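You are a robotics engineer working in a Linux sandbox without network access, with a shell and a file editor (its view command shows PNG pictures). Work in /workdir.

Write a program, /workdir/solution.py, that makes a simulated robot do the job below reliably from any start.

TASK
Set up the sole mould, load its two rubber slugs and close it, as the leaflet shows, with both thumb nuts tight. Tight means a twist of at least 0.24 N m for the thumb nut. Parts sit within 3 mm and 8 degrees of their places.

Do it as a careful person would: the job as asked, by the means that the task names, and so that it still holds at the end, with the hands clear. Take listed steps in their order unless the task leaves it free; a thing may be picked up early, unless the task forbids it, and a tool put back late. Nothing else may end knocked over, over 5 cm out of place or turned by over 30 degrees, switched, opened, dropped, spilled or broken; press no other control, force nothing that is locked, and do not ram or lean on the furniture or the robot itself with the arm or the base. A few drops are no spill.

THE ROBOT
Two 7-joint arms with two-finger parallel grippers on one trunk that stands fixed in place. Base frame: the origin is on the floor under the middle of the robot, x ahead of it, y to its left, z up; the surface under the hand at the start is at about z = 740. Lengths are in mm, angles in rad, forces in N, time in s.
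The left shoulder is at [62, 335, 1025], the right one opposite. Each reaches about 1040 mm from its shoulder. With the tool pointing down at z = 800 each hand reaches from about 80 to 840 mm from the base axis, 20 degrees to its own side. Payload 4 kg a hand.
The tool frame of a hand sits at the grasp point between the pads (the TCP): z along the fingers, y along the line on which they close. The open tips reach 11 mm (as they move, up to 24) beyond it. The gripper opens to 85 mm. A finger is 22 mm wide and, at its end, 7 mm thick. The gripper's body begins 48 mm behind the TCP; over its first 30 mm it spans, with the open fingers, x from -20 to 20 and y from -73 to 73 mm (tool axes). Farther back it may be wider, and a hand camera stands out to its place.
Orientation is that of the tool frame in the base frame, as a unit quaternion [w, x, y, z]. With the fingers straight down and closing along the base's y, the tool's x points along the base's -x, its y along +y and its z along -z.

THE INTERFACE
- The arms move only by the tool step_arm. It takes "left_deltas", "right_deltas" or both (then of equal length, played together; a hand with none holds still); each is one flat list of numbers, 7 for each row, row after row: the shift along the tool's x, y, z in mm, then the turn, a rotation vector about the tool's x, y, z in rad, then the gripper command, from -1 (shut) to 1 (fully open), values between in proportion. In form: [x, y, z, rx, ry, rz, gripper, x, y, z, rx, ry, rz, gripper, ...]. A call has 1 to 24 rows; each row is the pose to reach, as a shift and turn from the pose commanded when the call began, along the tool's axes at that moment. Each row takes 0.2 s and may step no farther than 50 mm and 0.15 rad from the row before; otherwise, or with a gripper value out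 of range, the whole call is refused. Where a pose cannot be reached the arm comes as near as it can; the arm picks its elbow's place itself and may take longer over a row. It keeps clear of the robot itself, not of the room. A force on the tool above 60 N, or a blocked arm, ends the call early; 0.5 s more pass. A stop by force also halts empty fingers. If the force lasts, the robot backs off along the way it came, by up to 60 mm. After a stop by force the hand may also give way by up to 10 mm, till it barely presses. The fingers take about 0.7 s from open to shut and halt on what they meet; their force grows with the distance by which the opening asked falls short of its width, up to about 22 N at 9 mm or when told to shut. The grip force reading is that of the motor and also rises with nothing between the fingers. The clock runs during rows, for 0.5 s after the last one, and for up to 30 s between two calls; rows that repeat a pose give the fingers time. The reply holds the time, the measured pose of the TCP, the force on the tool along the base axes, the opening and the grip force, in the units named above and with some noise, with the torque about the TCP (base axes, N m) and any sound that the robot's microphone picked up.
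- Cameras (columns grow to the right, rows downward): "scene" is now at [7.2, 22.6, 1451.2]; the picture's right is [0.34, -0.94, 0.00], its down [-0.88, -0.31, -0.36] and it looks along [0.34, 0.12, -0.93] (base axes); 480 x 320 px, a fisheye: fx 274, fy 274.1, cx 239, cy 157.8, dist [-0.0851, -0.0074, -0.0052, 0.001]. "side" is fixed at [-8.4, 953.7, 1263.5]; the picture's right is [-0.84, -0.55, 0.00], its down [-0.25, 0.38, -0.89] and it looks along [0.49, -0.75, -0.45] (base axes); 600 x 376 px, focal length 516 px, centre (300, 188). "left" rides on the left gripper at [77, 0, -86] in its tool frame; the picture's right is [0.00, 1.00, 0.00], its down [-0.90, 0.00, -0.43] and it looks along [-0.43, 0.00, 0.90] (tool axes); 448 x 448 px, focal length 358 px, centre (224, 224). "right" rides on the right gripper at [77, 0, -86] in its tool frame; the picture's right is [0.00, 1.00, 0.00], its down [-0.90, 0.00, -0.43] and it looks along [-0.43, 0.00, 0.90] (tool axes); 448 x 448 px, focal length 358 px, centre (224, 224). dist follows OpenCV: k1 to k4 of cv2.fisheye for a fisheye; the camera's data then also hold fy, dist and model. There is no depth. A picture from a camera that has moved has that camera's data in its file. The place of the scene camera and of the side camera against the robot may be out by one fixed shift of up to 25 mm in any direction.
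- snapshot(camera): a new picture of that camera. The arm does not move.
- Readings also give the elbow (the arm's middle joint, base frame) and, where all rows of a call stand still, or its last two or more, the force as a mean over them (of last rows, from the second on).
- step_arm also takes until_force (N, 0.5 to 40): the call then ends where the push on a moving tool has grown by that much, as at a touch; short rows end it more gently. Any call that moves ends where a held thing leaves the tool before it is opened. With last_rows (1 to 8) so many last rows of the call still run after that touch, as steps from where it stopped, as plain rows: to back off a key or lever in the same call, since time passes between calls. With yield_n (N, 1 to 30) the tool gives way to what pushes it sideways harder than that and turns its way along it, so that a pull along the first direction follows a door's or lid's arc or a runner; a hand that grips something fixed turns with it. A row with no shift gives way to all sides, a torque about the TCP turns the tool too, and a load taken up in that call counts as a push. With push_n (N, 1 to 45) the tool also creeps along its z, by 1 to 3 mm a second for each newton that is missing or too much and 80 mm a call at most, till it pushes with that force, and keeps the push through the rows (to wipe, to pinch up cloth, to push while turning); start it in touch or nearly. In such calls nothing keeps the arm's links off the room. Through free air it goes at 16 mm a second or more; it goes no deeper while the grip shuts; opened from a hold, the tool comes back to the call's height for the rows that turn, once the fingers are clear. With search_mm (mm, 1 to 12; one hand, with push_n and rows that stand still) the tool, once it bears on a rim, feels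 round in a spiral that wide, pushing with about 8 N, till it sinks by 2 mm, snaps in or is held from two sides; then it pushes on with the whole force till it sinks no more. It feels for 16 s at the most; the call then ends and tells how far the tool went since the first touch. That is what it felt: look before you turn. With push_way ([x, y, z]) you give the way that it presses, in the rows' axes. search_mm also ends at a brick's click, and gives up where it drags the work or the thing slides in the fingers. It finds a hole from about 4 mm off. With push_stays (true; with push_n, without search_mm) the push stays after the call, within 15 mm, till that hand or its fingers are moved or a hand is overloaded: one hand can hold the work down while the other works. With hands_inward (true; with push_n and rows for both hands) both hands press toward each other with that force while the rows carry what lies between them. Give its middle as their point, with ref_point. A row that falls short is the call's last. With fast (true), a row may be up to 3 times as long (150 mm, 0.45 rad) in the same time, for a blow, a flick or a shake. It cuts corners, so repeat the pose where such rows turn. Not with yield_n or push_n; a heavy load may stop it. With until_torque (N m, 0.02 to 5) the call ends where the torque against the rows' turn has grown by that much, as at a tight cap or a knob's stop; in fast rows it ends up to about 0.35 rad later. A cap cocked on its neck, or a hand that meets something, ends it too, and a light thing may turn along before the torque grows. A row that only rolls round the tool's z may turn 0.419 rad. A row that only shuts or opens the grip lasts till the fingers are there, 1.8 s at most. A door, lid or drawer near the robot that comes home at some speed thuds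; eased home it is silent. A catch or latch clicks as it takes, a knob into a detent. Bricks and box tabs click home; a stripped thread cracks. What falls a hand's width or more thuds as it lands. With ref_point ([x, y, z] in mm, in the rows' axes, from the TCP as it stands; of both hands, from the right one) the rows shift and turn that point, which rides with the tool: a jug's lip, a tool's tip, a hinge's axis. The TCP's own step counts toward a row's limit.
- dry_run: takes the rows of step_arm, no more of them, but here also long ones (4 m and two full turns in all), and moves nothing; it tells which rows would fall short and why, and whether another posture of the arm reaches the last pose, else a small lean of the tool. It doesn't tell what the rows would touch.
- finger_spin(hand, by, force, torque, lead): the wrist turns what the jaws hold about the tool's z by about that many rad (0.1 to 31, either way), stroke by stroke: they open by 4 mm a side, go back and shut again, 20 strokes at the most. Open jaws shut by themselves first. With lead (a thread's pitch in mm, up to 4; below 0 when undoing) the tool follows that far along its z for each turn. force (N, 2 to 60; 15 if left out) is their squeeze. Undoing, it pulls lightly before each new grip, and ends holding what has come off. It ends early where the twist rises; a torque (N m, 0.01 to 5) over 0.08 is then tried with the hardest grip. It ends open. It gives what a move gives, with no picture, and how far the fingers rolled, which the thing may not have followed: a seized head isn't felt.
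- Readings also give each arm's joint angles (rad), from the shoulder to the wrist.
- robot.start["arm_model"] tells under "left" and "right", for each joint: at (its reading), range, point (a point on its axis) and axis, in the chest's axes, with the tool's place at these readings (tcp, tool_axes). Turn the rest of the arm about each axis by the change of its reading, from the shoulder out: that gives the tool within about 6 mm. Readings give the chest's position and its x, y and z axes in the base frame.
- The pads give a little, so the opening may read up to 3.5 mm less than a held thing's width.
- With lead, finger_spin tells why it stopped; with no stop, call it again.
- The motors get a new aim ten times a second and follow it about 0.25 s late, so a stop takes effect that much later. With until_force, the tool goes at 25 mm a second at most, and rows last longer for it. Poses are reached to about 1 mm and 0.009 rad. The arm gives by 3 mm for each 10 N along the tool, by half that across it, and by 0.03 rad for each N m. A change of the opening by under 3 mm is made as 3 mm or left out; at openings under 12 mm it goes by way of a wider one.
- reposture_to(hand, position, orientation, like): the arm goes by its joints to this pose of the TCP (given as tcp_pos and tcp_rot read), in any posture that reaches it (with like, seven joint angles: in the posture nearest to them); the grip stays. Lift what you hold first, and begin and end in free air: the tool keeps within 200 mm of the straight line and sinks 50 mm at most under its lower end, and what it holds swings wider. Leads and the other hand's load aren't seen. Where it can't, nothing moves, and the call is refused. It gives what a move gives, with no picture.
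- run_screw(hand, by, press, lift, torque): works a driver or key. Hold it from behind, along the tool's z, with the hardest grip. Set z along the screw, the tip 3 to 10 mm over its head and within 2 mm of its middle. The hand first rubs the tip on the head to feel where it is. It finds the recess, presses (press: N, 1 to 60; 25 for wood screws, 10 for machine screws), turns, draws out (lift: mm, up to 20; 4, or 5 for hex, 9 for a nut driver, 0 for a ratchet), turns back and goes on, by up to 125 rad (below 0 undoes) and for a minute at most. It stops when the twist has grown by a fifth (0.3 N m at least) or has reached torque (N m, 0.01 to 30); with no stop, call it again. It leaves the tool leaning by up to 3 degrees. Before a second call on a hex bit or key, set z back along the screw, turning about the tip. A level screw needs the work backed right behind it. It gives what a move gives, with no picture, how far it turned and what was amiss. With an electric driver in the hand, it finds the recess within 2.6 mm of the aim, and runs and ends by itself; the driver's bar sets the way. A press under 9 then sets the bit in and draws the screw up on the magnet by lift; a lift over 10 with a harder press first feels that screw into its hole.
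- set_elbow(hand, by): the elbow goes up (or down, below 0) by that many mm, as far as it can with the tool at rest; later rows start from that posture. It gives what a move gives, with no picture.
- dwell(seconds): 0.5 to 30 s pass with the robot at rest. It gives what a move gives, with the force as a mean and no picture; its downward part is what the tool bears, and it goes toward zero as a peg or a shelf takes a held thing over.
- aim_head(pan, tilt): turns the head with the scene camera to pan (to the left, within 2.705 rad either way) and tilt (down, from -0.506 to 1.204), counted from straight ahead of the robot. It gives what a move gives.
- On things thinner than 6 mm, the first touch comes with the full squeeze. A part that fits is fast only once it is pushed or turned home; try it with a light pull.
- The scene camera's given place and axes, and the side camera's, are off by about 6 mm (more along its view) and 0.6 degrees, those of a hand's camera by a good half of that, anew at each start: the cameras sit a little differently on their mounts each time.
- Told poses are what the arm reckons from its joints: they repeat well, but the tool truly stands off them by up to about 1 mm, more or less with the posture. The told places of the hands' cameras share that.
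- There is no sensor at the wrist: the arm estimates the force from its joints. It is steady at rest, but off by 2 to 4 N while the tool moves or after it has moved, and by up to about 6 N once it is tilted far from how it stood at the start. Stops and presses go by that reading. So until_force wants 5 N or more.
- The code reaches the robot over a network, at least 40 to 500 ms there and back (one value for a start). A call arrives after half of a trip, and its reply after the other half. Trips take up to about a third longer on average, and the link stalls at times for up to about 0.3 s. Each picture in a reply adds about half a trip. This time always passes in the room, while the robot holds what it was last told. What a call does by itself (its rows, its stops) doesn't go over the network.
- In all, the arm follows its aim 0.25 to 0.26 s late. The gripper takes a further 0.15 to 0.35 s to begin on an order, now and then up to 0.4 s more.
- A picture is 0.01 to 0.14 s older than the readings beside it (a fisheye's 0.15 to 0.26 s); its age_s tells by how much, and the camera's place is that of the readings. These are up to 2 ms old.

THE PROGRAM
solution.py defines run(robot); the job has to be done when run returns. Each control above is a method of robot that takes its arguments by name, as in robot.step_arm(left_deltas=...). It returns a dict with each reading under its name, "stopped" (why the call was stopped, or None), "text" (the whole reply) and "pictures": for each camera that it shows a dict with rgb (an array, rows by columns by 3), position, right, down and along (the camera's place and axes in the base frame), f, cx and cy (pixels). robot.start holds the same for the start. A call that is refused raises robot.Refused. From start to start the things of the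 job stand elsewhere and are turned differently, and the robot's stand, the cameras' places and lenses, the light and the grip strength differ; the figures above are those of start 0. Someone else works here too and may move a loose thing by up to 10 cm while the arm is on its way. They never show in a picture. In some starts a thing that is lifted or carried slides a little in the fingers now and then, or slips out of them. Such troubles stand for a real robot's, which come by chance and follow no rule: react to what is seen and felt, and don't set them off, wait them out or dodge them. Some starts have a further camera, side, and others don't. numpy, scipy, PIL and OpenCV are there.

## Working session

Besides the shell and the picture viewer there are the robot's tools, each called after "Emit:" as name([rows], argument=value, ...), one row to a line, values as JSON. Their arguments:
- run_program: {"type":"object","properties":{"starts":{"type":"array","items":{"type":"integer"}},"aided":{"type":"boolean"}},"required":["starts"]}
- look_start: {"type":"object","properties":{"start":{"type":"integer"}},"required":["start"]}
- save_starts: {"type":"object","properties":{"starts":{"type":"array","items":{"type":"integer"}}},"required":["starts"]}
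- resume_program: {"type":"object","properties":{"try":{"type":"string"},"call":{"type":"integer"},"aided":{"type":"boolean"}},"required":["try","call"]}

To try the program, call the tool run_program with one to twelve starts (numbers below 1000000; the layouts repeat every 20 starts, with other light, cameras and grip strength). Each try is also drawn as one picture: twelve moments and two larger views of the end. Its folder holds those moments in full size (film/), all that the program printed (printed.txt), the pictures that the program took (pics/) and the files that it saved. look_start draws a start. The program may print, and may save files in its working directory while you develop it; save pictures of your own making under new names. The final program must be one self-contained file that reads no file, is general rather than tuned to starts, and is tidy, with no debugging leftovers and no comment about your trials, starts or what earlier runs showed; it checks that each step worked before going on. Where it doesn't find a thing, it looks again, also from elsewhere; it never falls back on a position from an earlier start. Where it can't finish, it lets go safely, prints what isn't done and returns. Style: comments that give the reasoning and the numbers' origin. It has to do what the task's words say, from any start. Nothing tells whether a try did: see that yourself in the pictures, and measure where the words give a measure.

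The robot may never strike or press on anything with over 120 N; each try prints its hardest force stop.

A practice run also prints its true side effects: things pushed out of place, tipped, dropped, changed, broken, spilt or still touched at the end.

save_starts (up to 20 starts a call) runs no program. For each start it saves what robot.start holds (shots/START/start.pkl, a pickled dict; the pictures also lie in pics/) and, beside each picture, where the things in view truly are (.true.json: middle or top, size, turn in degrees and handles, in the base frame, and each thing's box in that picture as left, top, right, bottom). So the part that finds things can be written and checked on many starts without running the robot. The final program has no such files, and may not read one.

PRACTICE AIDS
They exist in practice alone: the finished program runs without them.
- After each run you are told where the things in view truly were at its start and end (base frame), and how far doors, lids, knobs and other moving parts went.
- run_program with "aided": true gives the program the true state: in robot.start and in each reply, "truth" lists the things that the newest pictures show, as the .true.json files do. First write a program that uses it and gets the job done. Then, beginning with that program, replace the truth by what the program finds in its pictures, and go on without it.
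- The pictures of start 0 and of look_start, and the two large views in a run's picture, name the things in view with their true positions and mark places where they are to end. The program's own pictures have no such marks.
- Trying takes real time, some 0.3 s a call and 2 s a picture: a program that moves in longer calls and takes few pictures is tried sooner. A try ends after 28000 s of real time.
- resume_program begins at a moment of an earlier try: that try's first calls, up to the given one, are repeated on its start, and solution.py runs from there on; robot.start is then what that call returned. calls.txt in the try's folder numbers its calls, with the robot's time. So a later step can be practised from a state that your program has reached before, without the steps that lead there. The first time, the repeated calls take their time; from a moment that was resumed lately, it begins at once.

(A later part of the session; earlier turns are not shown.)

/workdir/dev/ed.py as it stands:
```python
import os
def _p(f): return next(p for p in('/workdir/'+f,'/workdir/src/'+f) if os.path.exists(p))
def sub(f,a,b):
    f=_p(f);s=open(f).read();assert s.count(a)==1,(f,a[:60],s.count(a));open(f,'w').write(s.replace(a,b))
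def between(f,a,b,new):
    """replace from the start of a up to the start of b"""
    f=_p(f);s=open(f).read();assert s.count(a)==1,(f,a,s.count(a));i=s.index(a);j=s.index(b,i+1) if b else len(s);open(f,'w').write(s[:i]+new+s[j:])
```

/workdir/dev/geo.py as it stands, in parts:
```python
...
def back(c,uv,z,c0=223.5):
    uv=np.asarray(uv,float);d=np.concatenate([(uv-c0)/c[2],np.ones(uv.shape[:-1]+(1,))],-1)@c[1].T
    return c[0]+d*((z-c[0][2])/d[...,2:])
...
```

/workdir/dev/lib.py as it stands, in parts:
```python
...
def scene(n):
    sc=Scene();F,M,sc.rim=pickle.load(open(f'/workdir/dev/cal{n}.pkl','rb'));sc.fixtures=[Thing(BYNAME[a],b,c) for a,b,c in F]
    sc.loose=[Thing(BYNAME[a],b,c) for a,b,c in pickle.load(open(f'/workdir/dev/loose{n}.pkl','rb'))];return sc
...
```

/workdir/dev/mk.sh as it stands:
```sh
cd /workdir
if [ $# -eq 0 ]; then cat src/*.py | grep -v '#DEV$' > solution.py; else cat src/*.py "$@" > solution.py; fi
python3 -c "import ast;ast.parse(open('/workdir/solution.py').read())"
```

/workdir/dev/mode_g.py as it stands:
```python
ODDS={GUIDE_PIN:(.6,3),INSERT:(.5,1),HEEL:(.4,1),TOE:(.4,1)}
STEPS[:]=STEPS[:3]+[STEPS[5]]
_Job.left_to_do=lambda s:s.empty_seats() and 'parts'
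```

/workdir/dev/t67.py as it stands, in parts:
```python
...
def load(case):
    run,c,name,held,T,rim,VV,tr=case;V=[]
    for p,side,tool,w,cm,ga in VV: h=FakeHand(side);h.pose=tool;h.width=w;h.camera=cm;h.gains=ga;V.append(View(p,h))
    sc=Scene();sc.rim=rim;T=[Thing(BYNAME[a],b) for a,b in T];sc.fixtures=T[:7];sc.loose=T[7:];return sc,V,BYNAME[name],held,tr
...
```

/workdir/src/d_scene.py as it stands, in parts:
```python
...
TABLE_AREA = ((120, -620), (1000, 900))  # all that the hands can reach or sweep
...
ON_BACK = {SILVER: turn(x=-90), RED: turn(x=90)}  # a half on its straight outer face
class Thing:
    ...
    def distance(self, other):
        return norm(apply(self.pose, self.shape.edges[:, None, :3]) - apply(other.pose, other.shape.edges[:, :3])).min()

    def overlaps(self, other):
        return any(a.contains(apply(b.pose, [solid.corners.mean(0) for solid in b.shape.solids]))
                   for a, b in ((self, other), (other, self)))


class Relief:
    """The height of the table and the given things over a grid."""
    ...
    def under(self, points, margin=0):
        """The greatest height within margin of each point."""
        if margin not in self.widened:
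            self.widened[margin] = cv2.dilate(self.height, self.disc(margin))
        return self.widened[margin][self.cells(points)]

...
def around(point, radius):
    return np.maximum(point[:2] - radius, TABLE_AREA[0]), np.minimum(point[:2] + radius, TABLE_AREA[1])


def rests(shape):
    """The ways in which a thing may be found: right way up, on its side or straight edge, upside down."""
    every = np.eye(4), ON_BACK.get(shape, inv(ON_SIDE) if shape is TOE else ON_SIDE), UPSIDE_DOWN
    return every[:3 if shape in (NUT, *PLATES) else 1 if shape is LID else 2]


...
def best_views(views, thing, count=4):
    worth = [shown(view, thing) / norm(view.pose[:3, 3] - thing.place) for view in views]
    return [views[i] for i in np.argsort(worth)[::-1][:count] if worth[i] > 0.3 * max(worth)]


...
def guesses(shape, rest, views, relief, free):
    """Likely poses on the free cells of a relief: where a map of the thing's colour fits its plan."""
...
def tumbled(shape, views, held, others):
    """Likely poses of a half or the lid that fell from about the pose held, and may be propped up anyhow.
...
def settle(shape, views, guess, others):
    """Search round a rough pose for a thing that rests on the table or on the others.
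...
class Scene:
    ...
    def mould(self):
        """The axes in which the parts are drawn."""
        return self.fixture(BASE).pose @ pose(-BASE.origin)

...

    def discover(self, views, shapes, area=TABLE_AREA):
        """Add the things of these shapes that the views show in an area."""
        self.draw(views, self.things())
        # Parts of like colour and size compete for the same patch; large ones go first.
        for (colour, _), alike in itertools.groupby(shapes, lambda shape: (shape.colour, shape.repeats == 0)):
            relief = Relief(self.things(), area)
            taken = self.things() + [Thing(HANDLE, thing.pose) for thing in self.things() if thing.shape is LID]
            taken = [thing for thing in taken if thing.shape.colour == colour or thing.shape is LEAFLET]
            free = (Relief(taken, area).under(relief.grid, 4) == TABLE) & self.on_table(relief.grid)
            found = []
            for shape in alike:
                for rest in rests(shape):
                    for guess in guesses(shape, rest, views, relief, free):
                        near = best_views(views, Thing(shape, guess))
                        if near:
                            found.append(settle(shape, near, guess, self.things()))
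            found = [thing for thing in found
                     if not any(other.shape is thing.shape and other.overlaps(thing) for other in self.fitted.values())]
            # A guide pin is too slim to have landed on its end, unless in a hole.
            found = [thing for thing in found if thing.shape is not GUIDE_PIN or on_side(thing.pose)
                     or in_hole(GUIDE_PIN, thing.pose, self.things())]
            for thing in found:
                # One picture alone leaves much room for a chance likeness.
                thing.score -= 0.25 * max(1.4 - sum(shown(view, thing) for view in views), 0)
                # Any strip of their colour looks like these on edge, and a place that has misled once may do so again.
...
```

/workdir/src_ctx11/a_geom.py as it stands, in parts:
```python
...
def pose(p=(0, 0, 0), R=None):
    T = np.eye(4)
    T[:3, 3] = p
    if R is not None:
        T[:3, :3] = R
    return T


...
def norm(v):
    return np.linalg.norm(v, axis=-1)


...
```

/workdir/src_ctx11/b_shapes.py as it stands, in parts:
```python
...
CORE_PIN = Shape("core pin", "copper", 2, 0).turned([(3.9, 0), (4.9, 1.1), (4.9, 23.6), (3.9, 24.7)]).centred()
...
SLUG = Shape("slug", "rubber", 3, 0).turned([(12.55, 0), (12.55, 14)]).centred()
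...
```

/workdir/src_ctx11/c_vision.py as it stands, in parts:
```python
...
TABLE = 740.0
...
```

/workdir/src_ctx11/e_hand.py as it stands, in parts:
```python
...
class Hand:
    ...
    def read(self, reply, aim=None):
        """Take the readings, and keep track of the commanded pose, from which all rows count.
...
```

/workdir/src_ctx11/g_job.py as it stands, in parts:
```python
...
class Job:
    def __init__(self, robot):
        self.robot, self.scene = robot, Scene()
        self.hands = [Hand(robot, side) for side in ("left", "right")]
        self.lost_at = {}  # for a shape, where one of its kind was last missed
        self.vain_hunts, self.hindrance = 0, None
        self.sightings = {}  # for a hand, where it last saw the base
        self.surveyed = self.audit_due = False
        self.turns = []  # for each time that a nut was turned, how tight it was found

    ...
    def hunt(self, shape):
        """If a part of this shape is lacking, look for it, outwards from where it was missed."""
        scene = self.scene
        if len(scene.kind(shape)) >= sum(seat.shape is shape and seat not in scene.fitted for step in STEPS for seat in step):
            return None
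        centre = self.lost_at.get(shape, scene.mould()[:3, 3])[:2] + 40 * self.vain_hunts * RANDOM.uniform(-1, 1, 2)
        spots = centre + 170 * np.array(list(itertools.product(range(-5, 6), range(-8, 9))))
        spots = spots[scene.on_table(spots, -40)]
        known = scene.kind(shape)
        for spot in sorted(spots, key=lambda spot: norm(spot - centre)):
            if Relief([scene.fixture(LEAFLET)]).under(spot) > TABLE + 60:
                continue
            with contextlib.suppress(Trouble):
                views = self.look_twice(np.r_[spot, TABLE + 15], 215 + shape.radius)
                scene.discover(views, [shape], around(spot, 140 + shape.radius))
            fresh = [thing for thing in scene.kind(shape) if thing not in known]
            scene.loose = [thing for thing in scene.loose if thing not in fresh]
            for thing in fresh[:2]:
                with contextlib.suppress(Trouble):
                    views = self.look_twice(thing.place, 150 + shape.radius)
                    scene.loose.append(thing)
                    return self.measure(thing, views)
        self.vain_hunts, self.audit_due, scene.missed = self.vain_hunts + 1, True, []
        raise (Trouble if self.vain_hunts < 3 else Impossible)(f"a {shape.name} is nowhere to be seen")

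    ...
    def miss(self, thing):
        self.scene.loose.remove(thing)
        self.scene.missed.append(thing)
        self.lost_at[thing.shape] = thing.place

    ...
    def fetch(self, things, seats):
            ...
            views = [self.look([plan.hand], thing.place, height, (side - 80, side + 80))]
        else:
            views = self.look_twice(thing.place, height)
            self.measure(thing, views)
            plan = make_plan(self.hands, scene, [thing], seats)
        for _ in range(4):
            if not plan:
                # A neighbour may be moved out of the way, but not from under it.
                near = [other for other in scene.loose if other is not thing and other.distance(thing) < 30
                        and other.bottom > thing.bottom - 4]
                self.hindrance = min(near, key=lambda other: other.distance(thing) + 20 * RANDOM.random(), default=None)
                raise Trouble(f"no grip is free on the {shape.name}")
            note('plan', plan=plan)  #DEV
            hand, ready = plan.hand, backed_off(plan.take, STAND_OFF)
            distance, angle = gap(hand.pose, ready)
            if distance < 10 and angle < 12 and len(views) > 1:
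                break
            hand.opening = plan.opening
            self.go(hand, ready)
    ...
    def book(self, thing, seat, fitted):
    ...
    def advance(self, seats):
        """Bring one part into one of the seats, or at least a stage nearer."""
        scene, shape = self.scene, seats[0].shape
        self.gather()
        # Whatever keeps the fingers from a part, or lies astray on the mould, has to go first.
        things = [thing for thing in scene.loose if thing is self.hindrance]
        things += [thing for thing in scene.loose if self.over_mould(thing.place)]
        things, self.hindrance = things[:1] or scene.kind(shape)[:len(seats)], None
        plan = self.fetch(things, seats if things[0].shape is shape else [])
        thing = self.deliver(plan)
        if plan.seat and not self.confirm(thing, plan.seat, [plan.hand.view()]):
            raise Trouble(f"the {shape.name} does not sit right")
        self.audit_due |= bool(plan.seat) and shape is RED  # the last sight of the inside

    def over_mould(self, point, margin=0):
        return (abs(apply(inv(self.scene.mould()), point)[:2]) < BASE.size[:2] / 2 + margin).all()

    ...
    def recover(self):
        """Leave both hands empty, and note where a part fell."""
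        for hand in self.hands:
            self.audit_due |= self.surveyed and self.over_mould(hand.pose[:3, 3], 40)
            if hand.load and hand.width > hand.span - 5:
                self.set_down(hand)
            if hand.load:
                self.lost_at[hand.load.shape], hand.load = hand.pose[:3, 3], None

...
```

```bash
cd /workdir; python3 - <<'E'
exec(open('dev/ed.py').read())
sub('d_scene.py','''    def discover(self, views, shapes, area=TABLE_AREA):
        """Add the things of these shapes that the views show in an area."""''','''    def discover(self, views, shapes, area=TABLE_AREA, held=None):
        """Add the things of these shapes that the views show in an area; one may have fallen from the pose held."""''')
sub('d_scene.py','''                for rest in rests(shape):
                    for guess in guesses(shape, rest, views, relief, free):
                        near = best_views(views, Thing(shape, guess))
                        if near:
                            found.append(settle(shape, near, guess, self.things()))
''','''                rough = [guess for rest in rests(shape) for guess in guesses(shape, rest, views, relief, free)]
                if held is not None and shape.radius > 60:
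                    rough += tumbled(shape, views, held, self.things())
                for guess in rough:
                    near = best_views(views, Thing(shape, guess))
                    if near:
                        found.append(settle(shape, near, guess, self.things()))
''')
sub('d_scene.py','''    def overlaps(self, other):
''','''    def bears(self, other):
        return self.bottom < other.bottom - 4 and Relief([self], around(other.place, 9)).under(other.place) > TABLE

    def overlaps(self, other):
''')
sub('g_job.py','''        self.lost_at = {}  # for a shape, where one of its kind was last missed''','''        self.lost_at = {}  # for a shape, the pose from which one of its kind last went missing''')
sub('g_job.py','''        centre = self.lost_at.get(shape, scene.mould()[:3, 3])[:2] + 40''','''        last = self.lost_at.get(shape, scene.mould())
        centre = last[:2, 3] + 40''')
sub('g_job.py','''around(spot, 140 + shape.radius))''','''around(spot, 140 + shape.radius), last if norm(spot - centre) < 250 else None)''')
sub('g_job.py','''        self.lost_at[thing.shape] = thing.place''','''        self.lost_at[thing.shape] = thing.pose''')
sub('g_job.py','''hand.load = hand.pose[:3, 3], None''','''hand.load = hand.pose @ hand.load.pose, None''')
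sub('g_job.py','''                near = [other for other in scene.loose if other is not thing and other.distance(thing) < 30
                        and other.bottom > thing.bottom - 4]
''','''                near = [other for other in scene.loose
                        if other is not thing and other.distance(thing) < 30 and not other.bears(thing)]
''')
sub('g_job.py','''        # Whatever keeps the fingers from a part, or lies astray on the mould, has to go first.
        things = [thing for thing in scene.loose if thing is self.hindrance]
        things += [thing for thing in scene.loose if self.over_mould(thing.place)]
''','''        # If a core pin or a slug has been knocked out of place, the halves leave no room to put it back.
        for seat, thing in list(scene.fitted.items()):
            if shape in (CORE_PIN, SLUG) and thing.shape in ON_BACK:
                self.book(thing, seat, False)
        # Whatever keeps the fingers from a part, or lies astray on the mould, has to go first.
        astray = [thing for thing in scene.loose if self.over_mould(thing.place)]
        things = [thing for thing in scene.loose if thing is self.hindrance]
        things += sorted(astray, key=lambda thing: (any(map(thing.bears, astray)), -thing.shape.radius))
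''')
E
grep -n "lost_at" src/*.py dev/*.py | cut -c1-170; cat dev/replay.py | head -40
```

```text
src/g_job.py:18:        self.lost_at = {}  # for a shape, the pose from which one of its kind last went missing
src/g_job.py:85:        last = self.lost_at.get(shape, scene.mould())
src/g_job.py:108:        for shape in [*self.lost_at, *[seat.shape for seat in self.empty_seats()[:1]]]:
src/g_job.py:134:        self.lost_at[thing.shape] = thing.pose
src/g_job.py:412:                self.lost_at[hand.load.shape], hand.load = hand.pose @ hand.load.pose, None
# replay.py RUN: runs ../solution.py against the recorded replies while the kinds of call agree
import sys,os,pickle,cv2,runpy,tempfile
R=[];f=open(f'/workdir/runs/{sys.argv[1]}/replies.pkl','rb')
while True:
    try: R.append(pickle.load(f))
    except Exception: break
for _,_,o in R:
    for p in o.get('pictures',{}).values(): p['rgb']=cv2.imdecode(p['rgb'],1)
class End(BaseException): pass
class Robot:
    start=R[0][2];i=0
    class Refused(Exception): pass
    def __getattr__(s,name):
        def call(**kw):
            s.i+=1
            if s.i>=len(R) or R[s.i][0]!=name: raise End(f'diverges at {s.i}/{len(R)} {name}')
            return R[s.i][2]
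        return call
d=tempfile.mkdtemp();os.chdir(d)
try: runpy.run_path('/workdir/solution.py')['run'](Robot())
except End as e: print(e)
os.system(f'grep -v " cand " {d}/log.txt | tail -{sys.argv[2] if sys.argv[2:] else 4} | cut -c1-170')
```

```bash
cd /workdir; sh dev/mk.sh dev/tail.py dev/inject.py dev/mode_g.py; timeout 500 python3 dev/replay.py 024_start246
```

```text
130 330s mould base s0.83 n=163 off=[0.2 0.52 -0.17 -0]
130 330s seated toe plate s0.89 tru[0.27 0.64 -0]t0 off=[0.4 0.37 0.17] turn=[-0.26 -0.48 0.29] ratings=[0.89 1]
134 342s TROUBLE text=the left arm does not get to its pose
134 342s END real=42.0 cpu=42.0
the left arm does not get to its pose; trying again
diverges at 135/457 step_arm
```

Emit:
run_program(starts=[252,253,254,255,256,257,258,259,260,261], aided=true)

```text
start 252: the program ran to its end; ended at 445 s after 182 calls; force stops 0; side effects: none; picture: runs/025_start252/film.png
truly, at the start (base frame, mm): guide pin middle [625.0, 76.0, 778.0], turned -90.0 degrees; guide pin middle [625.0, 12.0, 778.0], turned -90.0 degrees; guide pin middle [625.0, -52.0, 778.0], turned -90.0 degrees; guide pin middle [625.0, -116.0, 778.0], turned -90.0 degrees; core pin middle [399.0, 213.0, 752.0], turned -165.0 degrees; core pin middle [772.0, -131.0, 752.0], turned -140.0 degrees; core pin middle [570.0, -52.0, 761.0], turned -90.0 degrees; core pin middle [570.0, -116.0, 761.0], turned -90.0 degrees; heel tread plate middle [362.0, -14.0, 754.0], turned -166.0 degrees; size insert middle [498.0, -17.0, 754.0], turned -90.0 degrees; toe tread plate middle [498.0, -103.0, 754.0], turned -90.0 degrees; rubber slug middle [600.0, -225.0, 747.0], turned 102.0 degrees; rubber slug middle [370.0, 84.0, 756.0],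 turned -77.0 degrees; red cavity half middle [364.0, 503.0, 762.0], turned -92.0 degrees; silver cavity half middle [470.0, 514.0, 762.0], turned -113.0 degrees; mould lid middle [653.0, 616.0, 772.0], turned -91.0 degrees
truly, at the end (base frame, mm): guide pin middle [625.0, 76.0, 778.0], turned -90.0 degrees; guide pin middle [625.0, 12.0, 778.0], turned -90.0 degrees; guide pin middle [625.0, -52.0, 778.0], turned -90.0 degrees; guide pin middle [625.0, -116.0, 778.0], turned -90.0 degrees; core pin middle [399.0, 213.0, 752.0], turned -165.0 degrees; core pin middle [772.0, -131.0, 752.0], turned -140.0 degrees; core pin middle [570.0, -52.0, 761.0], turned -90.0 degrees; core pin middle [570.0, -116.0, 761.0], turned -90.0 degrees; heel tread plate middle [362.0, -14.0, 754.0], turned -166.0 degrees; size insert middle [518.0, 129.0, 752.0], turned -88.0 degrees; toe tread plate middle [498.0, -103.0, 754.0], turned -90.0 degrees; rubber slug middle [600.0, -225.0, 747.0], turned 102.0 degrees; rubber slug middle [370.0, 84.0, 756.0], turned -77.0 degrees; red cavity half middle [364.0, 503.0, 762.0], turned -92.0 degrees; silver cavity half middle [470.0, 514.0, 762.0], turned -113.0 degrees; mould lid middle [653.0, 616.0, 772.0], turned -91.0 degrees
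the size insert left the fingers; trying again
no grip is free on the size insert; trying again
no grip is free on the size insert; trying again
no grip is free on the size insert; trying again
no grip is free on the size insert; trying again
no grip is free on the size insert; trying again
no grip is free on the size insert; trying again
no grip is free on the size insert; trying again
Not done: parts.

start 253: the program ran to its end; ended at 1123 s after 454 calls; force stops 0; side effects: none; picture: runs/025_start253/film.png
truly, at the start (base frame, mm): guide pin middle [625.0, -124.0, 778.0], turned -90.0 degrees; guide pin middle [625.0, -188.0, 778.0], turned -90.0 degrees; guide pin middle [625.0, -252.0, 778.0], turned -90.0 degrees; guide pin middle [625.0, -316.0, 778.0], turned -90.0 degrees; core pin middle [638.0, 147.0, 752.0], turned -34.0 degrees; core pin middle [386.0, -217.0, 761.0], turned -57.0 degrees; core pin middle [532.0, -324.0, 761.0], turned 72.0 degrees; core pin middle [570.0, -316.0, 761.0], turned -90.0 degrees; heel tread plate middle [501.0, -107.0, 754.0], turned -73.0 degrees; size insert middle [461.0, -208.0, 754.0], turned 147.0 degrees; toe tread plate middle [457.0, -299.0, 754.0], turned 110.0 degrees; rubber slug middle [391.0, -23.0, 747.0], turned -116.0 degrees; rubber slug middle [640.0, -13.0, 747.0], turned -126.0 degrees; red cavity half middle [348.0, 197.0, 761.0], turned -87.0 degrees; silver cavity half middle [477.0, 346.0, 762.0], turned -90.0 degrees; mould lid middle [590.0, 347.0, 778.0], turned -90.0 degrees
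truly, at the end (base frame, mm): 
the fingers did not get round the size insert; trying again
the size insert left the fingers; trying again
the guide pin left the fingers; trying again
the guide pin left the fingers; trying again
the guide pin left the fingers; trying again
the fingers did not get round the guide pin; trying again
the fingers did not get round the guide pin; trying again
the fingers did not get round the guide pin; trying again
the fingers did not get round the guide pin; trying again
the guide pin is hard to make out; trying again
the fingers did not get round the guide pin; trying again
the fingers did not get round the guide pin; trying again
The mould is loaded and closed, and both thumb nuts are tight.

start 254: the program ran to its end; ended at 1357 s after 549 calls; force stops 0; side effects: none; picture: runs/025_start254/film.png
truly, at the start (base frame, mm): guide pin middle [675.0, -74.0, 778.0], turned -90.0 degrees; guide pin middle [675.0, -138.0, 778.0], turned -90.0 degrees; guide pin middle [675.0, -202.0, 778.0], turned -90.0 degrees; guide pin middle [675.0, -266.0, 778.0], turned -90.0 degrees; core pin middle [707.0, 201.0, 752.0], turned 158.0 degrees; core pin middle [708.0, 60.0, 752.0], turned -67.0 degrees; core pin middle [613.0, -293.0, 761.0], turned 50.0 degrees; core pin middle [620.0, -266.0, 761.0], turned -90.0 degrees; heel tread plate middle [436.0, 34.0, 745.0], turned -97.0 degrees; size insert middle [539.0, -171.0, 754.0], turned -145.0 degrees; toe tread plate middle [548.0, -253.0, 754.0], turned -90.0 degrees; rubber slug middle [440.0, 228.0, 747.0], turned 162.0 degrees; rubber slug middle [713.0, 4.0, 747.0], turned -25.0 degrees; red cavity half middle [428.0, 447.0, 762.0], turned 94.0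 degrees; silver cavity half middle [508.0, 411.0, 762.0], turned -88.0 degrees; mould lid middle [673.0, 491.0, 775.0], turned 57.0 degrees
truly, at the end (base frame, mm): guide pin middle [550.0, 46.0, 777.0], turned -83.0 degrees; guide pin middle [631.0, -23.0, 745.0], turned -124.0 degrees; guide pin middle [550.0, 194.0, 777.0], turned -111.0 degrees; guide pin middle [630.0, 46.0, 777.0], turned 135.0 degrees; core pin middle [707.0, 201.0, 752.0], turned 158.0 degrees; core pin middle [708.0, 60.0, 752.0], turned -67.0 degrees; heel tread plate middle [590.0, 165.0, 769.0], turned -90.0 degrees; size insert middle [590.0, 120.0, 769.0], turned -90.0 degrees; toe tread plate middle [591.0, 75.0, 769.0], turned -90.0 degrees; rubber slug middle [440.0, 228.0, 747.0], turned 162.0 degrees; rubber slug middle [713.0, 4.0, 747.0], turned -25.0 degrees; red cavity half middle [428.0, 447.0, 762.0], turned 94.0 degrees; silver cavity half middle [508.0, 411.0, 762.0], turned -88.0 degrees; mould lid middle [673.0, 491.0, 775.0], turned 57.0 degrees; clamp collar middle [482.0, -249.0, 754.0], turned -70.0 degrees; clamp collar middle [405.0, -186.0, 754.0], turned -91.0 degrees
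the toe plate left the fingers; trying again
the guide pin left the fingers; trying again
the guide pin left the fingers; trying again
the guide pin left the fingers; trying again
the guide pin left the fingers; trying again
the fingers did not get round the guide pin; trying again
Giving up: dev limit on looks.
Not done: parts.

start 255: the program ran to its end; ended at 830 s after 334 calls; force stops 0; side effects: none; picture: runs/025_start255/film.png
truly, at the start (base frame, mm): guide pin middle [575.0, -24.0, 778.0], turned -90.0 degrees; guide pin middle [575.0, -88.0, 778.0], turned -90.0 degrees; guide pin middle [575.0, -152.0, 778.0], turned -90.0 degrees; guide pin middle [575.0, -216.0, 778.0], turned -90.0 degrees; core pin middle [287.0, 65.0, 752.0], turned -27.0 degrees; core pin middle [276.0, -128.0, 745.0], turned 92.0 degrees; core pin middle [520.0, -152.0, 761.0], turned -90.0 degrees; core pin middle [520.0, -216.0, 761.0], turned -90.0 degrees; heel tread plate middle [366.0, -333.0, 745.0], turned -146.0 degrees; size insert middle [448.0, -117.0, 754.0], turned -90.0 degrees; toe tread plate middle [448.0, -203.0, 754.0], turned -90.0 degrees; rubber slug middle [321.0, -213.0, 756.0], turned -139.0 degrees; rubber slug middle [335.0, 86.0, 747.0], turned 104.0 degrees; red cavity half middle [339.0, 386.0, 762.0], turned 79.0 degrees; silver cavity half middle [453.0, 450.0, 762.0], turned -88.0 degrees; mould lid middle [556.0, 529.0, 778.0], turned 93.0 degrees
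truly, at the end (base frame, mm): guide pin middle [575.0, -24.0, 778.0], turned -90.0 degrees; guide pin middle [575.0, -88.0, 778.0], turned -90.0 degrees; guide pin middle [575.0, -152.0, 778.0], turned -90.0 degrees; guide pin middle [575.0, -216.0, 778.0], turned -90.0 degrees; core pin middle [287.0, 65.0, 752.0], turned -27.0 degrees; core pin middle [276.0, -128.0, 745.0], turned 92.0 degrees; heel tread plate middle [490.0, 215.0, 769.0], turned -90.0 degrees; size insert middle [490.0, 170.0, 769.0], turned -90.0 degrees; toe tread plate middle [466.0, -51.0, 762.0], turned 137.0 degrees; rubber slug middle [321.0, -213.0, 756.0], turned -139.0 degrees; rubber slug middle [335.0, 86.0, 747.0], turned 104.0 degrees; red cavity half middle [339.0, 386.0, 762.0], turned 79.0 degrees; silver cavity half middle [453.0, 450.0, 762.0], turned -88.0 degrees; mould lid middle [556.0, 529.0, 778.0], turned 93.0 degrees; clamp collar middle [320.0, -39.0, 754.0], turned 120.0 degrees; clamp collar middle [475.0, -31.0, 754.0], turned 66.0 degrees
the heel plate left the fingers; trying again
the toe plate left the fingers; trying again
Giving up: dev limit on looks.
Not done: parts.

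start 256: the program ran to its end; ended at 824 s after 374 calls; force stops 0; side effects: none; picture: runs/025_start256/film.png
truly, at the start (base frame, mm): guide pin middle [575.0, 26.0, 778.0], turned -90.0 degrees; guide pin middle [575.0, -38.0, 778.0], turned -90.0 degrees; guide pin middle [575.0, -102.0, 778.0], turned -90.0 degrees; guide pin middle [575.0, -166.0, 778.0], turned -90.0 degrees; core pin middle [298.0, 256.0, 752.0], turned -137.0 degrees; core pin middle [711.0, -157.0, 752.0], turned 128.0 degrees; core pin middle [520.0, -102.0, 761.0], turned -90.0 degrees; core pin middle [520.0, -166.0, 761.0], turned -90.0 degrees; heel tread plate middle [319.0, -5.0, 754.0], turned 71.0 degrees; size insert middle [413.0, -62.0, 754.0], turned 55.0 degrees; toe tread plate middle [448.0, -153.0, 754.0], turned -90.0 degrees; rubber slug middle [358.0, 89.0, 747.0], turned 69.0 degrees; rubber slug middle [465.0, -263.0, 747.0], turned -146.0 degrees; red cavity half middle [340.0, 510.0, 762.0], turned -90.0 degrees; silver cavity half middle [425.0, 510.0, 762.0], turned -90.0 degrees; mould lid middle [538.0, 510.0, 778.0], turned -90.0 degrees
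truly, at the end (base frame, mm): guide pin middle [530.0, 146.0, 777.0], turned -105.0 degrees; guide pin middle [450.0, 294.0, 777.0], turned 130.0 degrees; guide pin middle [530.0, 294.0, 777.0], turned 71.0 degrees; guide pin middle [450.0, 146.0, 777.0], turned -70.0 degrees; core pin middle [298.0, 256.0, 752.0], turned -137.0 degrees; core pin middle [711.0, -157.0, 752.0], turned 128.0 degrees; heel tread plate middle [489.0, 266.0, 769.0], turned -90.0 degrees; size insert middle [490.0, 220.0, 769.0], turned -90.0 degrees; toe tread plate middle [491.0, 175.0, 769.0], turned -90.0 degrees; rubber slug middle [358.0, 89.0, 747.0], turned 69.0 degrees; rubber slug middle [465.0, -263.0, 747.0], turned -146.0 degrees; red cavity half middle [340.0, 510.0, 762.0], turned -90.0 degrees; silver cavity half middle [425.0, 510.0, 762.0], turned -90.0 degrees; mould lid middle [538.0, 510.0, 778.0], turned -90.0 degrees; clamp collar middle [658.0, -186.0, 745.0], turned -153.0 degrees; clamp collar middle [295.0, -86.0, 751.0], turned -158.0 degrees
the heel plate left the fingers; trying again
the heel plate left the fingers; trying again
the guide pin left the fingers; trying again
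the guide pin left the fingers; trying again
the guide pin left the fingers; trying again
The mould is loaded and closed, and both thumb nuts are tight.

start 257: the program ran to its end; ended at 754 s after 345 calls; force stops 0; side effects: none; picture: runs/025_start257/film.png
truly, at the start (base frame, mm): guide pin middle [575.0, 76.0, 778.0], turned -90.0 degrees; guide pin middle [575.0, 12.0, 778.0], turned -90.0 degrees; guide pin middle [575.0, -52.0, 778.0], turned -90.0 degrees; guide pin middle [575.0, -116.0, 778.0], turned -90.0 degrees; core pin middle [357.0, 111.0, 761.0], turned -157.0 degrees; core pin middle [509.0, 112.0, 761.0], turned 108.0 degrees; core pin middle [540.0, -90.0, 761.0], turned 158.0 degrees; core pin middle [520.0, -116.0, 761.0], turned -90.0 degrees; heel tread plate middle [320.0, 231.0, 745.0], turned 42.0 degrees; size insert middle [448.0, -17.0, 754.0], turned -90.0 degrees; toe tread plate middle [457.0, -101.0, 754.0], turned -116.0 degrees; rubber slug middle [393.0, 199.0, 747.0], turned -74.0 degrees; rubber slug middle [604.0, 174.0, 747.0], turned -23.0 degrees; red cavity half middle [356.0, 418.0, 762.0], turned -76.0 degrees; silver cavity half middle [446.0, 551.0, 762.0], turned -89.0 degrees; mould lid middle [623.0, 583.0, 775.0], turned 177.0 degrees
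truly, at the end (base frame, mm): guide pin middle [530.0, 196.0, 777.0], turned -101.0 degrees; guide pin middle [450.0, 196.0, 777.0], turned -104.0 degrees; guide pin middle [450.0, 344.0, 777.0], turned -82.0 degrees; guide pin middle [530.0, 344.0, 777.0], turned 98.0 degrees; core pin middle [357.0, 111.0, 761.0], turned -157.0 degrees; core pin middle [509.0, 112.0, 761.0], turned 108.0 degrees; core pin middle [540.0, -90.0, 761.0], turned 158.0 degrees; core pin middle [520.0, -116.0, 761.0], turned -90.0 degrees; heel tread plate middle [489.0, 316.0, 769.0], turned -90.0 degrees; size insert middle [489.0, 270.0, 769.0], turned -90.0 degrees; toe tread plate middle [491.0, 224.0, 769.0], turned -90.0 degrees; rubber slug middle [393.0, 199.0, 747.0], turned -74.0 degrees; rubber slug middle [607.0, 172.0, 747.0], turned -22.0 degrees; red cavity half middle [356.0, 418.0, 762.0], turned -76.0 degrees; silver cavity half middle [446.0, 551.0, 762.0], turned -89.0 degrees; mould lid middle [623.0, 583.0, 775.0], turned 177.0 degrees
the guide pin left the fingers; trying again
the guide pin left the fingers; trying again
the guide pin left the fingers; trying again
The mould is loaded and closed, and both thumb nuts are tight.

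start 258: the program ran to its end; ended at 770 s after 306 calls; force stops 0; side effects: none; picture: runs/025_start258/film.png
truly, at the start (base frame, mm): guide pin middle [525.0, 26.0, 778.0], turned -90.0 degrees; guide pin middle [525.0, -38.0, 778.0], turned -90.0 degrees; guide pin middle [525.0, -102.0, 778.0], turned -90.0 degrees; guide pin middle [525.0, -166.0, 778.0], turned -90.0 degrees; core pin middle [293.0, 292.0, 752.0], turned 138.0 degrees; core pin middle [672.0, -245.0, 752.0], turned 91.0 degrees; core pin middle [470.0, -102.0, 761.0], turned -90.0 degrees; core pin middle [470.0, -166.0, 761.0], turned -90.0 degrees; heel tread plate middle [407.0, -278.0, 745.0], turned 140.0 degrees; size insert middle [354.0, -48.0, 754.0], turned -8.0 degrees; toe tread plate middle [398.0, -153.0, 754.0], turned -90.0 degrees; rubber slug middle [541.0, -220.0, 753.0], turned 173.0 degrees; rubber slug middle [426.0, 2.0, 756.0], turned 108.0 degrees; red cavity half middle [268.0, 559.0, 762.0], turned 95.0 degrees; silver cavity half middle [369.0, 495.0, 762.0], turned 95.0 degrees; mould lid middle [494.0, 532.0, 778.0], turned -98.0 degrees
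truly, at the end (base frame, mm): 
the guide pin left the fingers; trying again
the guide pin left the fingers; trying again
the guide pin left the fingers; trying again
The mould is loaded and closed, and both thumb nuts are tight.

start 259: the program ran to its end; ended at 909 s after 407 calls; force stops 0; side effects: none; picture: runs/025_start259/film.png
truly, at the start (base frame, mm): guide pin middle [575.0, 26.0, 778.0], turned -90.0 degrees; guide pin middle [575.0, -38.0, 778.0], turned -90.0 degrees; guide pin middle [575.0, -102.0, 778.0], turned -90.0 degrees; guide pin middle [575.0, -166.0, 778.0], turned -90.0 degrees; core pin middle [361.0, -229.0, 752.0], turned -84.0 degrees; core pin middle [378.0, 190.0, 752.0], turned -56.0 degrees; core pin middle [520.0, -102.0, 761.0], turned -90.0 degrees; core pin middle [520.0, -166.0, 761.0], turned -90.0 degrees; heel tread plate middle [765.0, -77.0, 745.0], turned 172.0 degrees; size insert middle [448.0, -67.0, 754.0], turned -90.0 degrees; toe tread plate middle [448.0, -153.0, 754.0], turned -90.0 degrees; rubber slug middle [307.0, 225.0, 747.0], turned -6.0 degrees; rubber slug middle [531.0, -267.0, 747.0], turned 164.0 degrees; red cavity half middle [330.0, 576.0, 762.0], turned -71.0 degrees; silver cavity half middle [440.0, 506.0, 762.0], turned -85.0 degrees; mould lid middle [552.0, 515.0, 778.0], turned -85.0 degrees
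truly, at the end (base frame, mm): guide pin middle [530.0, 146.0, 777.0], turned -93.0 degrees; guide pin middle [450.0, 294.0, 777.0], turned -94.0 degrees; guide pin middle [450.0, 146.0, 777.0], turned -102.0 degrees; guide pin middle [530.0, 294.0, 777.0], turned 73.0 degrees; core pin middle [361.0, -229.0, 752.0], turned -84.0 degrees; core pin middle [378.0, 190.0, 752.0], turned -56.0 degrees; core pin middle [520.0, -102.0, 761.0], turned -90.0 degrees; core pin middle [520.0, -166.0, 761.0], turned -90.0 degrees; heel tread plate middle [490.0, 266.0, 769.0], turned -90.0 degrees; size insert middle [490.0, 220.0, 769.0], turned -90.0 degrees; toe tread plate middle [490.0, 175.0, 769.0], turned -90.0 degrees; rubber slug middle [307.0, 225.0, 747.0], turned -6.0 degrees; rubber slug middle [531.0, -267.0, 747.0], turned 164.0 degrees; red cavity half middle [330.0, 576.0, 762.0], turned -71.0 degrees; silver cavity half middle [440.0, 506.0, 762.0], turned -85.0 degrees; mould lid middle [552.0, 515.0, 778.0], turned -85.0 degrees
the size insert left the fingers; trying again
the toe plate left the fingers; trying again
the guide pin left the fingers; trying again
the guide pin left the fingers; trying again
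the guide pin left the fingers; trying again
the guide pin is not where it was; trying again
no grip is free on the guide pin; trying again
the fingers did not get round the guide pin; trying again
the guide pin left the fingers; trying again
The mould is loaded and closed, and both thumb nuts are tight.

start 260: the program ran to its end; ended at 766 s after 342 calls; force stops 0; side effects: none; picture: runs/025_start260/film.png
truly, at the start (base frame, mm): guide pin middle [575.0, 26.0, 778.0], turned -90.0 degrees; guide pin middle [575.0, -38.0, 778.0], turned -90.0 degrees; guide pin middle [575.0, -102.0, 778.0], turned -90.0 degrees; guide pin middle [575.0, -166.0, 778.0], turned -90.0 degrees; core pin middle [315.0, 152.0, 752.0], turned 12.0 degrees; core pin middle [443.0, -261.0, 752.0], turned 88.0 degrees; core pin middle [520.0, -102.0, 761.0], turned -90.0 degrees; core pin middle [503.0, -166.0, 761.0], turned 116.0 degrees; heel tread plate middle [447.0, 15.0, 754.0], turned -90.0 degrees; size insert middle [383.0, -36.0, 754.0], turned 167.0 degrees; toe tread plate middle [448.0, -153.0, 754.0], turned -90.0 degrees; rubber slug middle [325.0, 196.0, 747.0], turned -110.0 degrees; rubber slug middle [356.0, 138.0, 747.0], turned -167.0 degrees; red cavity half middle [328.0, 447.0, 762.0], turned -90.0 degrees; silver cavity half middle [412.0, 496.0, 762.0], turned -89.0 degrees; mould lid middle [524.0, 498.0, 778.0], turned -89.0 degrees
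truly, at the end (base frame, mm): guide pin middle [530.0, 294.0, 777.0], turned -35.0 degrees; guide pin middle [450.0, 146.0, 777.0], turned -92.0 degrees; guide pin middle [530.0, 146.0, 777.0], turned -82.0 degrees; guide pin middle [450.0, 294.0, 777.0], turned -90.0 degrees; core pin middle [315.0, 152.0, 752.0], turned 12.0 degrees; core pin middle [443.0, -261.0, 752.0], turned 88.0 degrees; core pin middle [520.0, -102.0, 761.0], turned -90.0 degrees; core pin middle [503.0, -166.0, 761.0], turned 116.0 degrees; heel tread plate middle [489.0, 266.0, 769.0], turned -90.0 degrees; size insert middle [490.0, 220.0, 769.0], turned -90.0 degrees; toe tread plate middle [490.0, 175.0, 769.0], turned -90.0 degrees; rubber slug middle [325.0, 196.0, 747.0], turned -110.0 degrees; rubber slug middle [356.0, 138.0, 747.0], turned -167.0 degrees; red cavity half middle [328.0, 447.0, 762.0], turned -90.0 degrees; silver cavity half middle [412.0, 496.0, 762.0], turned -89.0 degrees; mould lid middle [524.0, 498.0, 778.0], turned -89.0 degrees
the heel plate left the fingers; trying again
the guide pin left the fingers; trying again
the guide pin left the fingers; trying again
the guide pin left the fingers; trying again
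The mould is loaded and closed, and both thumb nuts are tight.

start 261: the program ran to its end; ended at 1217 s after 512 calls; force stops 0; side effects: none; picture: runs/025_start261/film.png
truly, at the start (base frame, mm): guide pin middle [575.0, 76.0, 778.0], turned -90.0 degrees; guide pin middle [575.0, 12.0, 778.0], turned -90.0 degrees; guide pin middle [575.0, -52.0, 778.0], turned -90.0 degrees; guide pin middle [575.0, -116.0, 778.0], turned -90.0 degrees; core pin middle [302.0, 72.0, 761.0], turned -88.0 degrees; core pin middle [759.0, 0.0, 752.0], turned 171.0 degrees; core pin middle [520.0, -52.0, 761.0], turned -90.0 degrees; core pin middle [520.0, -116.0, 761.0], turned -90.0 degrees; heel tread plate middle [364.0, 61.0, 754.0], turned 12.0 degrees; size insert middle [460.0, 35.0, 754.0], turned 30.0 degrees; toe tread plate middle [448.0, -103.0, 754.0], turned -90.0 degrees; rubber slug middle [602.0, 210.0, 747.0], turned -8.0 degrees; rubber slug middle [372.0, 197.0, 747.0], turned -1.0 degrees; red cavity half middle [367.0, 604.0, 762.0], turned 97.0 degrees; silver cavity half middle [445.0, 557.0, 762.0], turned -91.0 degrees; mould lid middle [558.0, 555.0, 778.0], turned -91.0 degrees
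truly, at the end (base frame, mm): guide pin middle [530.0, 344.0, 777.0], turned 71.0 degrees; guide pin middle [450.0, 196.0, 777.0], turned -133.0 degrees; guide pin middle [530.0, 196.0, 777.0], turned -72.0 degrees; guide pin middle [450.0, 344.0, 777.0], turned 109.0 degrees; core pin middle [302.0, 72.0, 761.0], turned -88.0 degrees; core pin middle [759.0, 0.0, 752.0], turned 171.0 degrees; core pin middle [520.0, -52.0, 761.0], turned -90.0 degrees; core pin middle [520.0, -116.0, 761.0], turned -90.0 degrees; heel tread plate middle [489.0, 315.0, 769.0], turned -90.0 degrees; size insert middle [490.0, 270.0, 769.0], turned -90.0 degrees; toe tread plate middle [490.0, 225.0, 769.0], turned -90.0 degrees; rubber slug middle [602.0, 210.0, 747.0], turned -8.0 degrees; rubber slug middle [381.0, 262.0, 747.0], turned 3.0 degrees; red cavity half middle [367.0, 604.0, 762.0], turned 97.0 degrees; silver cavity half middle [445.0, 557.0, 762.0], turned -91.0 degrees; mould lid middle [558.0, 555.0, 778.0], turned -91.0 degrees
the size insert left the fingers; trying again
the heel plate left the fingers; trying again
the guide pin does not sit right; trying again
the guide pin is not where it was; trying again
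the guide pin left the fingers; trying again
the guide pin left the fingers; trying again
the guide pin left the fingers; trying again
the guide pin left the fingers; trying again
The mould is loaded and closed, and both thumb nuts are tight.
```

```bash
cd /workdir; cat dev/lg.sh; grep -v " reply " runs/025_start252/log.txt | sed -n '1,200p' | grep -n -A14 INJECT | cut -c1-150 | head -30
```

```text
# lg.sh run from to [pattern]
grep -v " cand " /workdir/runs/$1/log.txt | awk -v a=$2 -v b=$3 '$1>=a && $1<=b' | grep -E "${4:-.}" | sed 's/ ratings=.*//; s/ last=.*//; s/ want=[^ ]*//; s/ force=\[[^]]*\]//' | cut -d' ' -f1,3- | cut -c1-140
23:87 198s INJECT what=size insert at=[511.5 77.5 849.3] k=5 of=15
24-90 201s TROUBLE text=the size insert left the fingers
25-96 213s base base s0.90 moved=[0.53 0.05]
26-96 213s unseen size insert s0.07 ratings=[0.26 0]
27-101 224s cand size insert s0.48 [516.7 125.8 752.5] t99
28-101 224s cand size insert s0.40 [517.8 125.4 747.7] t33
29-113 256s cand size insert s0.55 [519.4 128.2 750.3] t89
30-113 256s cand size insert s0.41 [517.8 134.2 745.0] t0
31-113 256s cand size insert s0.40 [518.2 134.1 745.0] t180
32-118 269s face size insert s0.69 tru[1.7 -1.4 -0.19]t90 contrast=0.21 facing=-0.41
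33-118 269s measure size insert s0.63 [519.7 127.7 751.8] t90 tru[1.7 -1.3 -0.19]t90 joint=0.69 moved=[0.33 -0.55 1.5]
34-122 282s face size insert s0.68 tru[0.96 -1.3 -0.2]t90 contrast=0.21 facing=0.42
35-122 282s measure size insert s0.68 [519.6 127.7 751.8] t90 tru[1.6 -1.3 -0.2]t90 joint=0.69 moved=[-0.14 0.04 -0.01]
36-122 282s TROUBLE text=no grip is free on the size insert
37-127 295s base base s0.89 moved=[0.79 0.01]
```

```bash
cd /workdir; cat dev/show.py | head -30; cat dev/t59.py | head -30; cat dev/hunt.py | head -30
```

```text
exec(open('/workdir/dev/lib.py').read())
# show.py run call[:tag] ... [-r radius] : pictures of notes with the fitted thing drawn in
a=sys.argv[1:];R=0;S=448;C=4
for k in('-r','-s','-c'):
    if k in a: i=a.index(k);v=float(a[i+1]);del a[i:i+2];R,S,C={'-r':(v,S,C),'-s':(R,int(v),C),'-c':(R,S,int(v))}[k]
ims=[];lab=[]
for x in a:
    if '_' in x: N=notes(x);continue
    c,_,tag=x.partition(':')
    for n in N:
        if n.call==int(c) and n.ids and (n.tag==tag or not tag and n.tag!='mould'):
            for v in n.views():
                v.clear();it=[(n.thing.shape,n.thing.pose)]
                ims.append(crop(v,it,n.thing.place,R,S) if R else cv2.resize(overlay(v,it),(S,S)));lab.append(f'{n.call} {n.tag}')
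mont(ims,min(C,len(ims)),'/workdir/dev/o.png',labels=lab)
exec(open('/workdir/dev/lib.py').read())
# the scene at a note, and the plan for the thing measured there
def case(run,call):
    N=notes(run);n=[x for x in N if x.call==call and x.tag=='measure'][-1];sc=n.scene
    seats=[s for st in STEPS for s in st];F={}
    for t in sc.fitted.values():
        s=min((s for s in seats if s.shape is t.shape),key=lambda s:norm((sc.mould()@s.pose)[:3,3]-t.place));F[s]=t
    sc.fitted=F;t=min(sc.kind(n.thing.shape),key=lambda t:norm(t.place-n.thing.place));t.pose=n.thing.pose
    return sc,t,[s for s in seats if s.shape is t.shape and s not in F]
CASES=[(200,291),(203,332),(218,380),(201,328),(206,343),(209,419),(212,347),(218,437)]
if __name__=='__main__' and 'case_only' not in globals():
  r=FR();H=[Hand(r,s) for s in('left','right')]
  for s,c in CASES:
    sc,t,seats=case(f'022_start{s}',c);t0=time.time();p=make_plan(H,sc,[t],seats);o=f'{s} {c} {p and desc(p)} {time.time()-t0:.1f}s '
    if p: o+=f'z{p.take[:3,2].round(2)} w{p.grip.width:.0f} in-hand{inv(p.grip.tool)[:3,3].round()}'
    print(o)
exec(open('/workdir/dev/lib.py').read())
# hunt.py run:call:shape ... : discover on the two snapshots up to that call, with the scene as it was then
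def at(run,call):
    N=notes(run);n=[x for x in N if x.call<=call][-1];H,V=rviews(run,call,call-14)
    for k,(c,g) in zip(('left','right'),n.cal): H[k].camera=c;H[k].gains=g
    return n.scene,V[-2:]
if __name__=='__main__' and 'lib_only' not in globals():
  ims=[]
  for a in sys.argv[1:]:
    run,call,name=a.split(':');s=BYNAME[name.replace('_',' ')];sc,V=at(run,int(call));old=list(sc.loose);t0=time.time()
    c=np.mean([v.pose[:3,3]+v.pose[:3,2]*(v.pose[2,3]-TABLE-15)/-v.pose[2,2] for v in V],0)
    sc.discover(V,[s],around(c,140+s.radius));new=[t for t in sc.loose if t not in old]
    print(a,[v.call for v in V],f'{time.time()-t0:.0f}s',[(t.place.round(),round(lean(t.pose)),round(t.score,2)) for t in new],[(t['centre'],t['tilt']) for t in V[-1].truth or [] if NM.get(t['name']) is s])
    for v in V: v.clear();ims.append(overlay(v,[(s,t.pose) for t in new]))
  mont([cv2.resize(i,(400,400)) for i in ims],min(4,len(ims)),'/workdir/dev/o.png')
```

```bash
cd /workdir; python3 dev/show.py 025_start252 118:measure 122:measure -r 60 -s 300 -c 4; sh dev/lg.sh 025_start252 122 190 'TROUBLE|measure' | head -20
```

```text
122 measure size insert s0.68 [519.6 127.7 751.8] t90 tru[1.6 -1.3 -0.2]t90 joint=0.69 moved=[-0.14 0.04 -0.01]
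122 TROUBLE text=no grip is free on the size insert
132 measure size insert s0.65 [519.9 127.8 751.8] t90 tru[1.9 -1.2 -0.19]t90 joint=0.69 moved=[0.29 0.07 0.01]
132 TROUBLE text=no grip is free on the size insert
141 measure size insert s0.62 [520.2 127.6 751.8] t90 tru[2.2 -1.4 -0.19]t90 joint=0.66 moved=[0.3 -0.15 -0]
141 TROUBLE text=no grip is free on the size insert
153 measure size insert s0.62 [519.8 127.6 751.8] t90 tru[1.8 -1.4 -0.2]t90 joint=0.69 moved=[-0.35 -0.03 -0]
153 TROUBLE text=no grip is free on the size insert
162 measure size insert s0.58 [520.2 127.6 751.8] t90 tru[2.2 -1.4 -0.19]t90 joint=0.62 moved=[0.34 -0.02 0]
162 TROUBLE text=no grip is free on the size insert
171 measure size insert s0.66 [519.8 127.7 751.8] t90 tru[1.8 -1.3 -0.19]t90 joint=0.69 moved=[-0.35 0.15 0.01]
171 TROUBLE text=no grip is free on the size insert
180 measure size insert s0.58 [520.7 127.6 752.4] t90 tru[2.7 -1.4 0.42]t90 joint=0.63 moved=[0.87 -0.16 0.6]
180 TROUBLE text=no grip is free on the size insert
```

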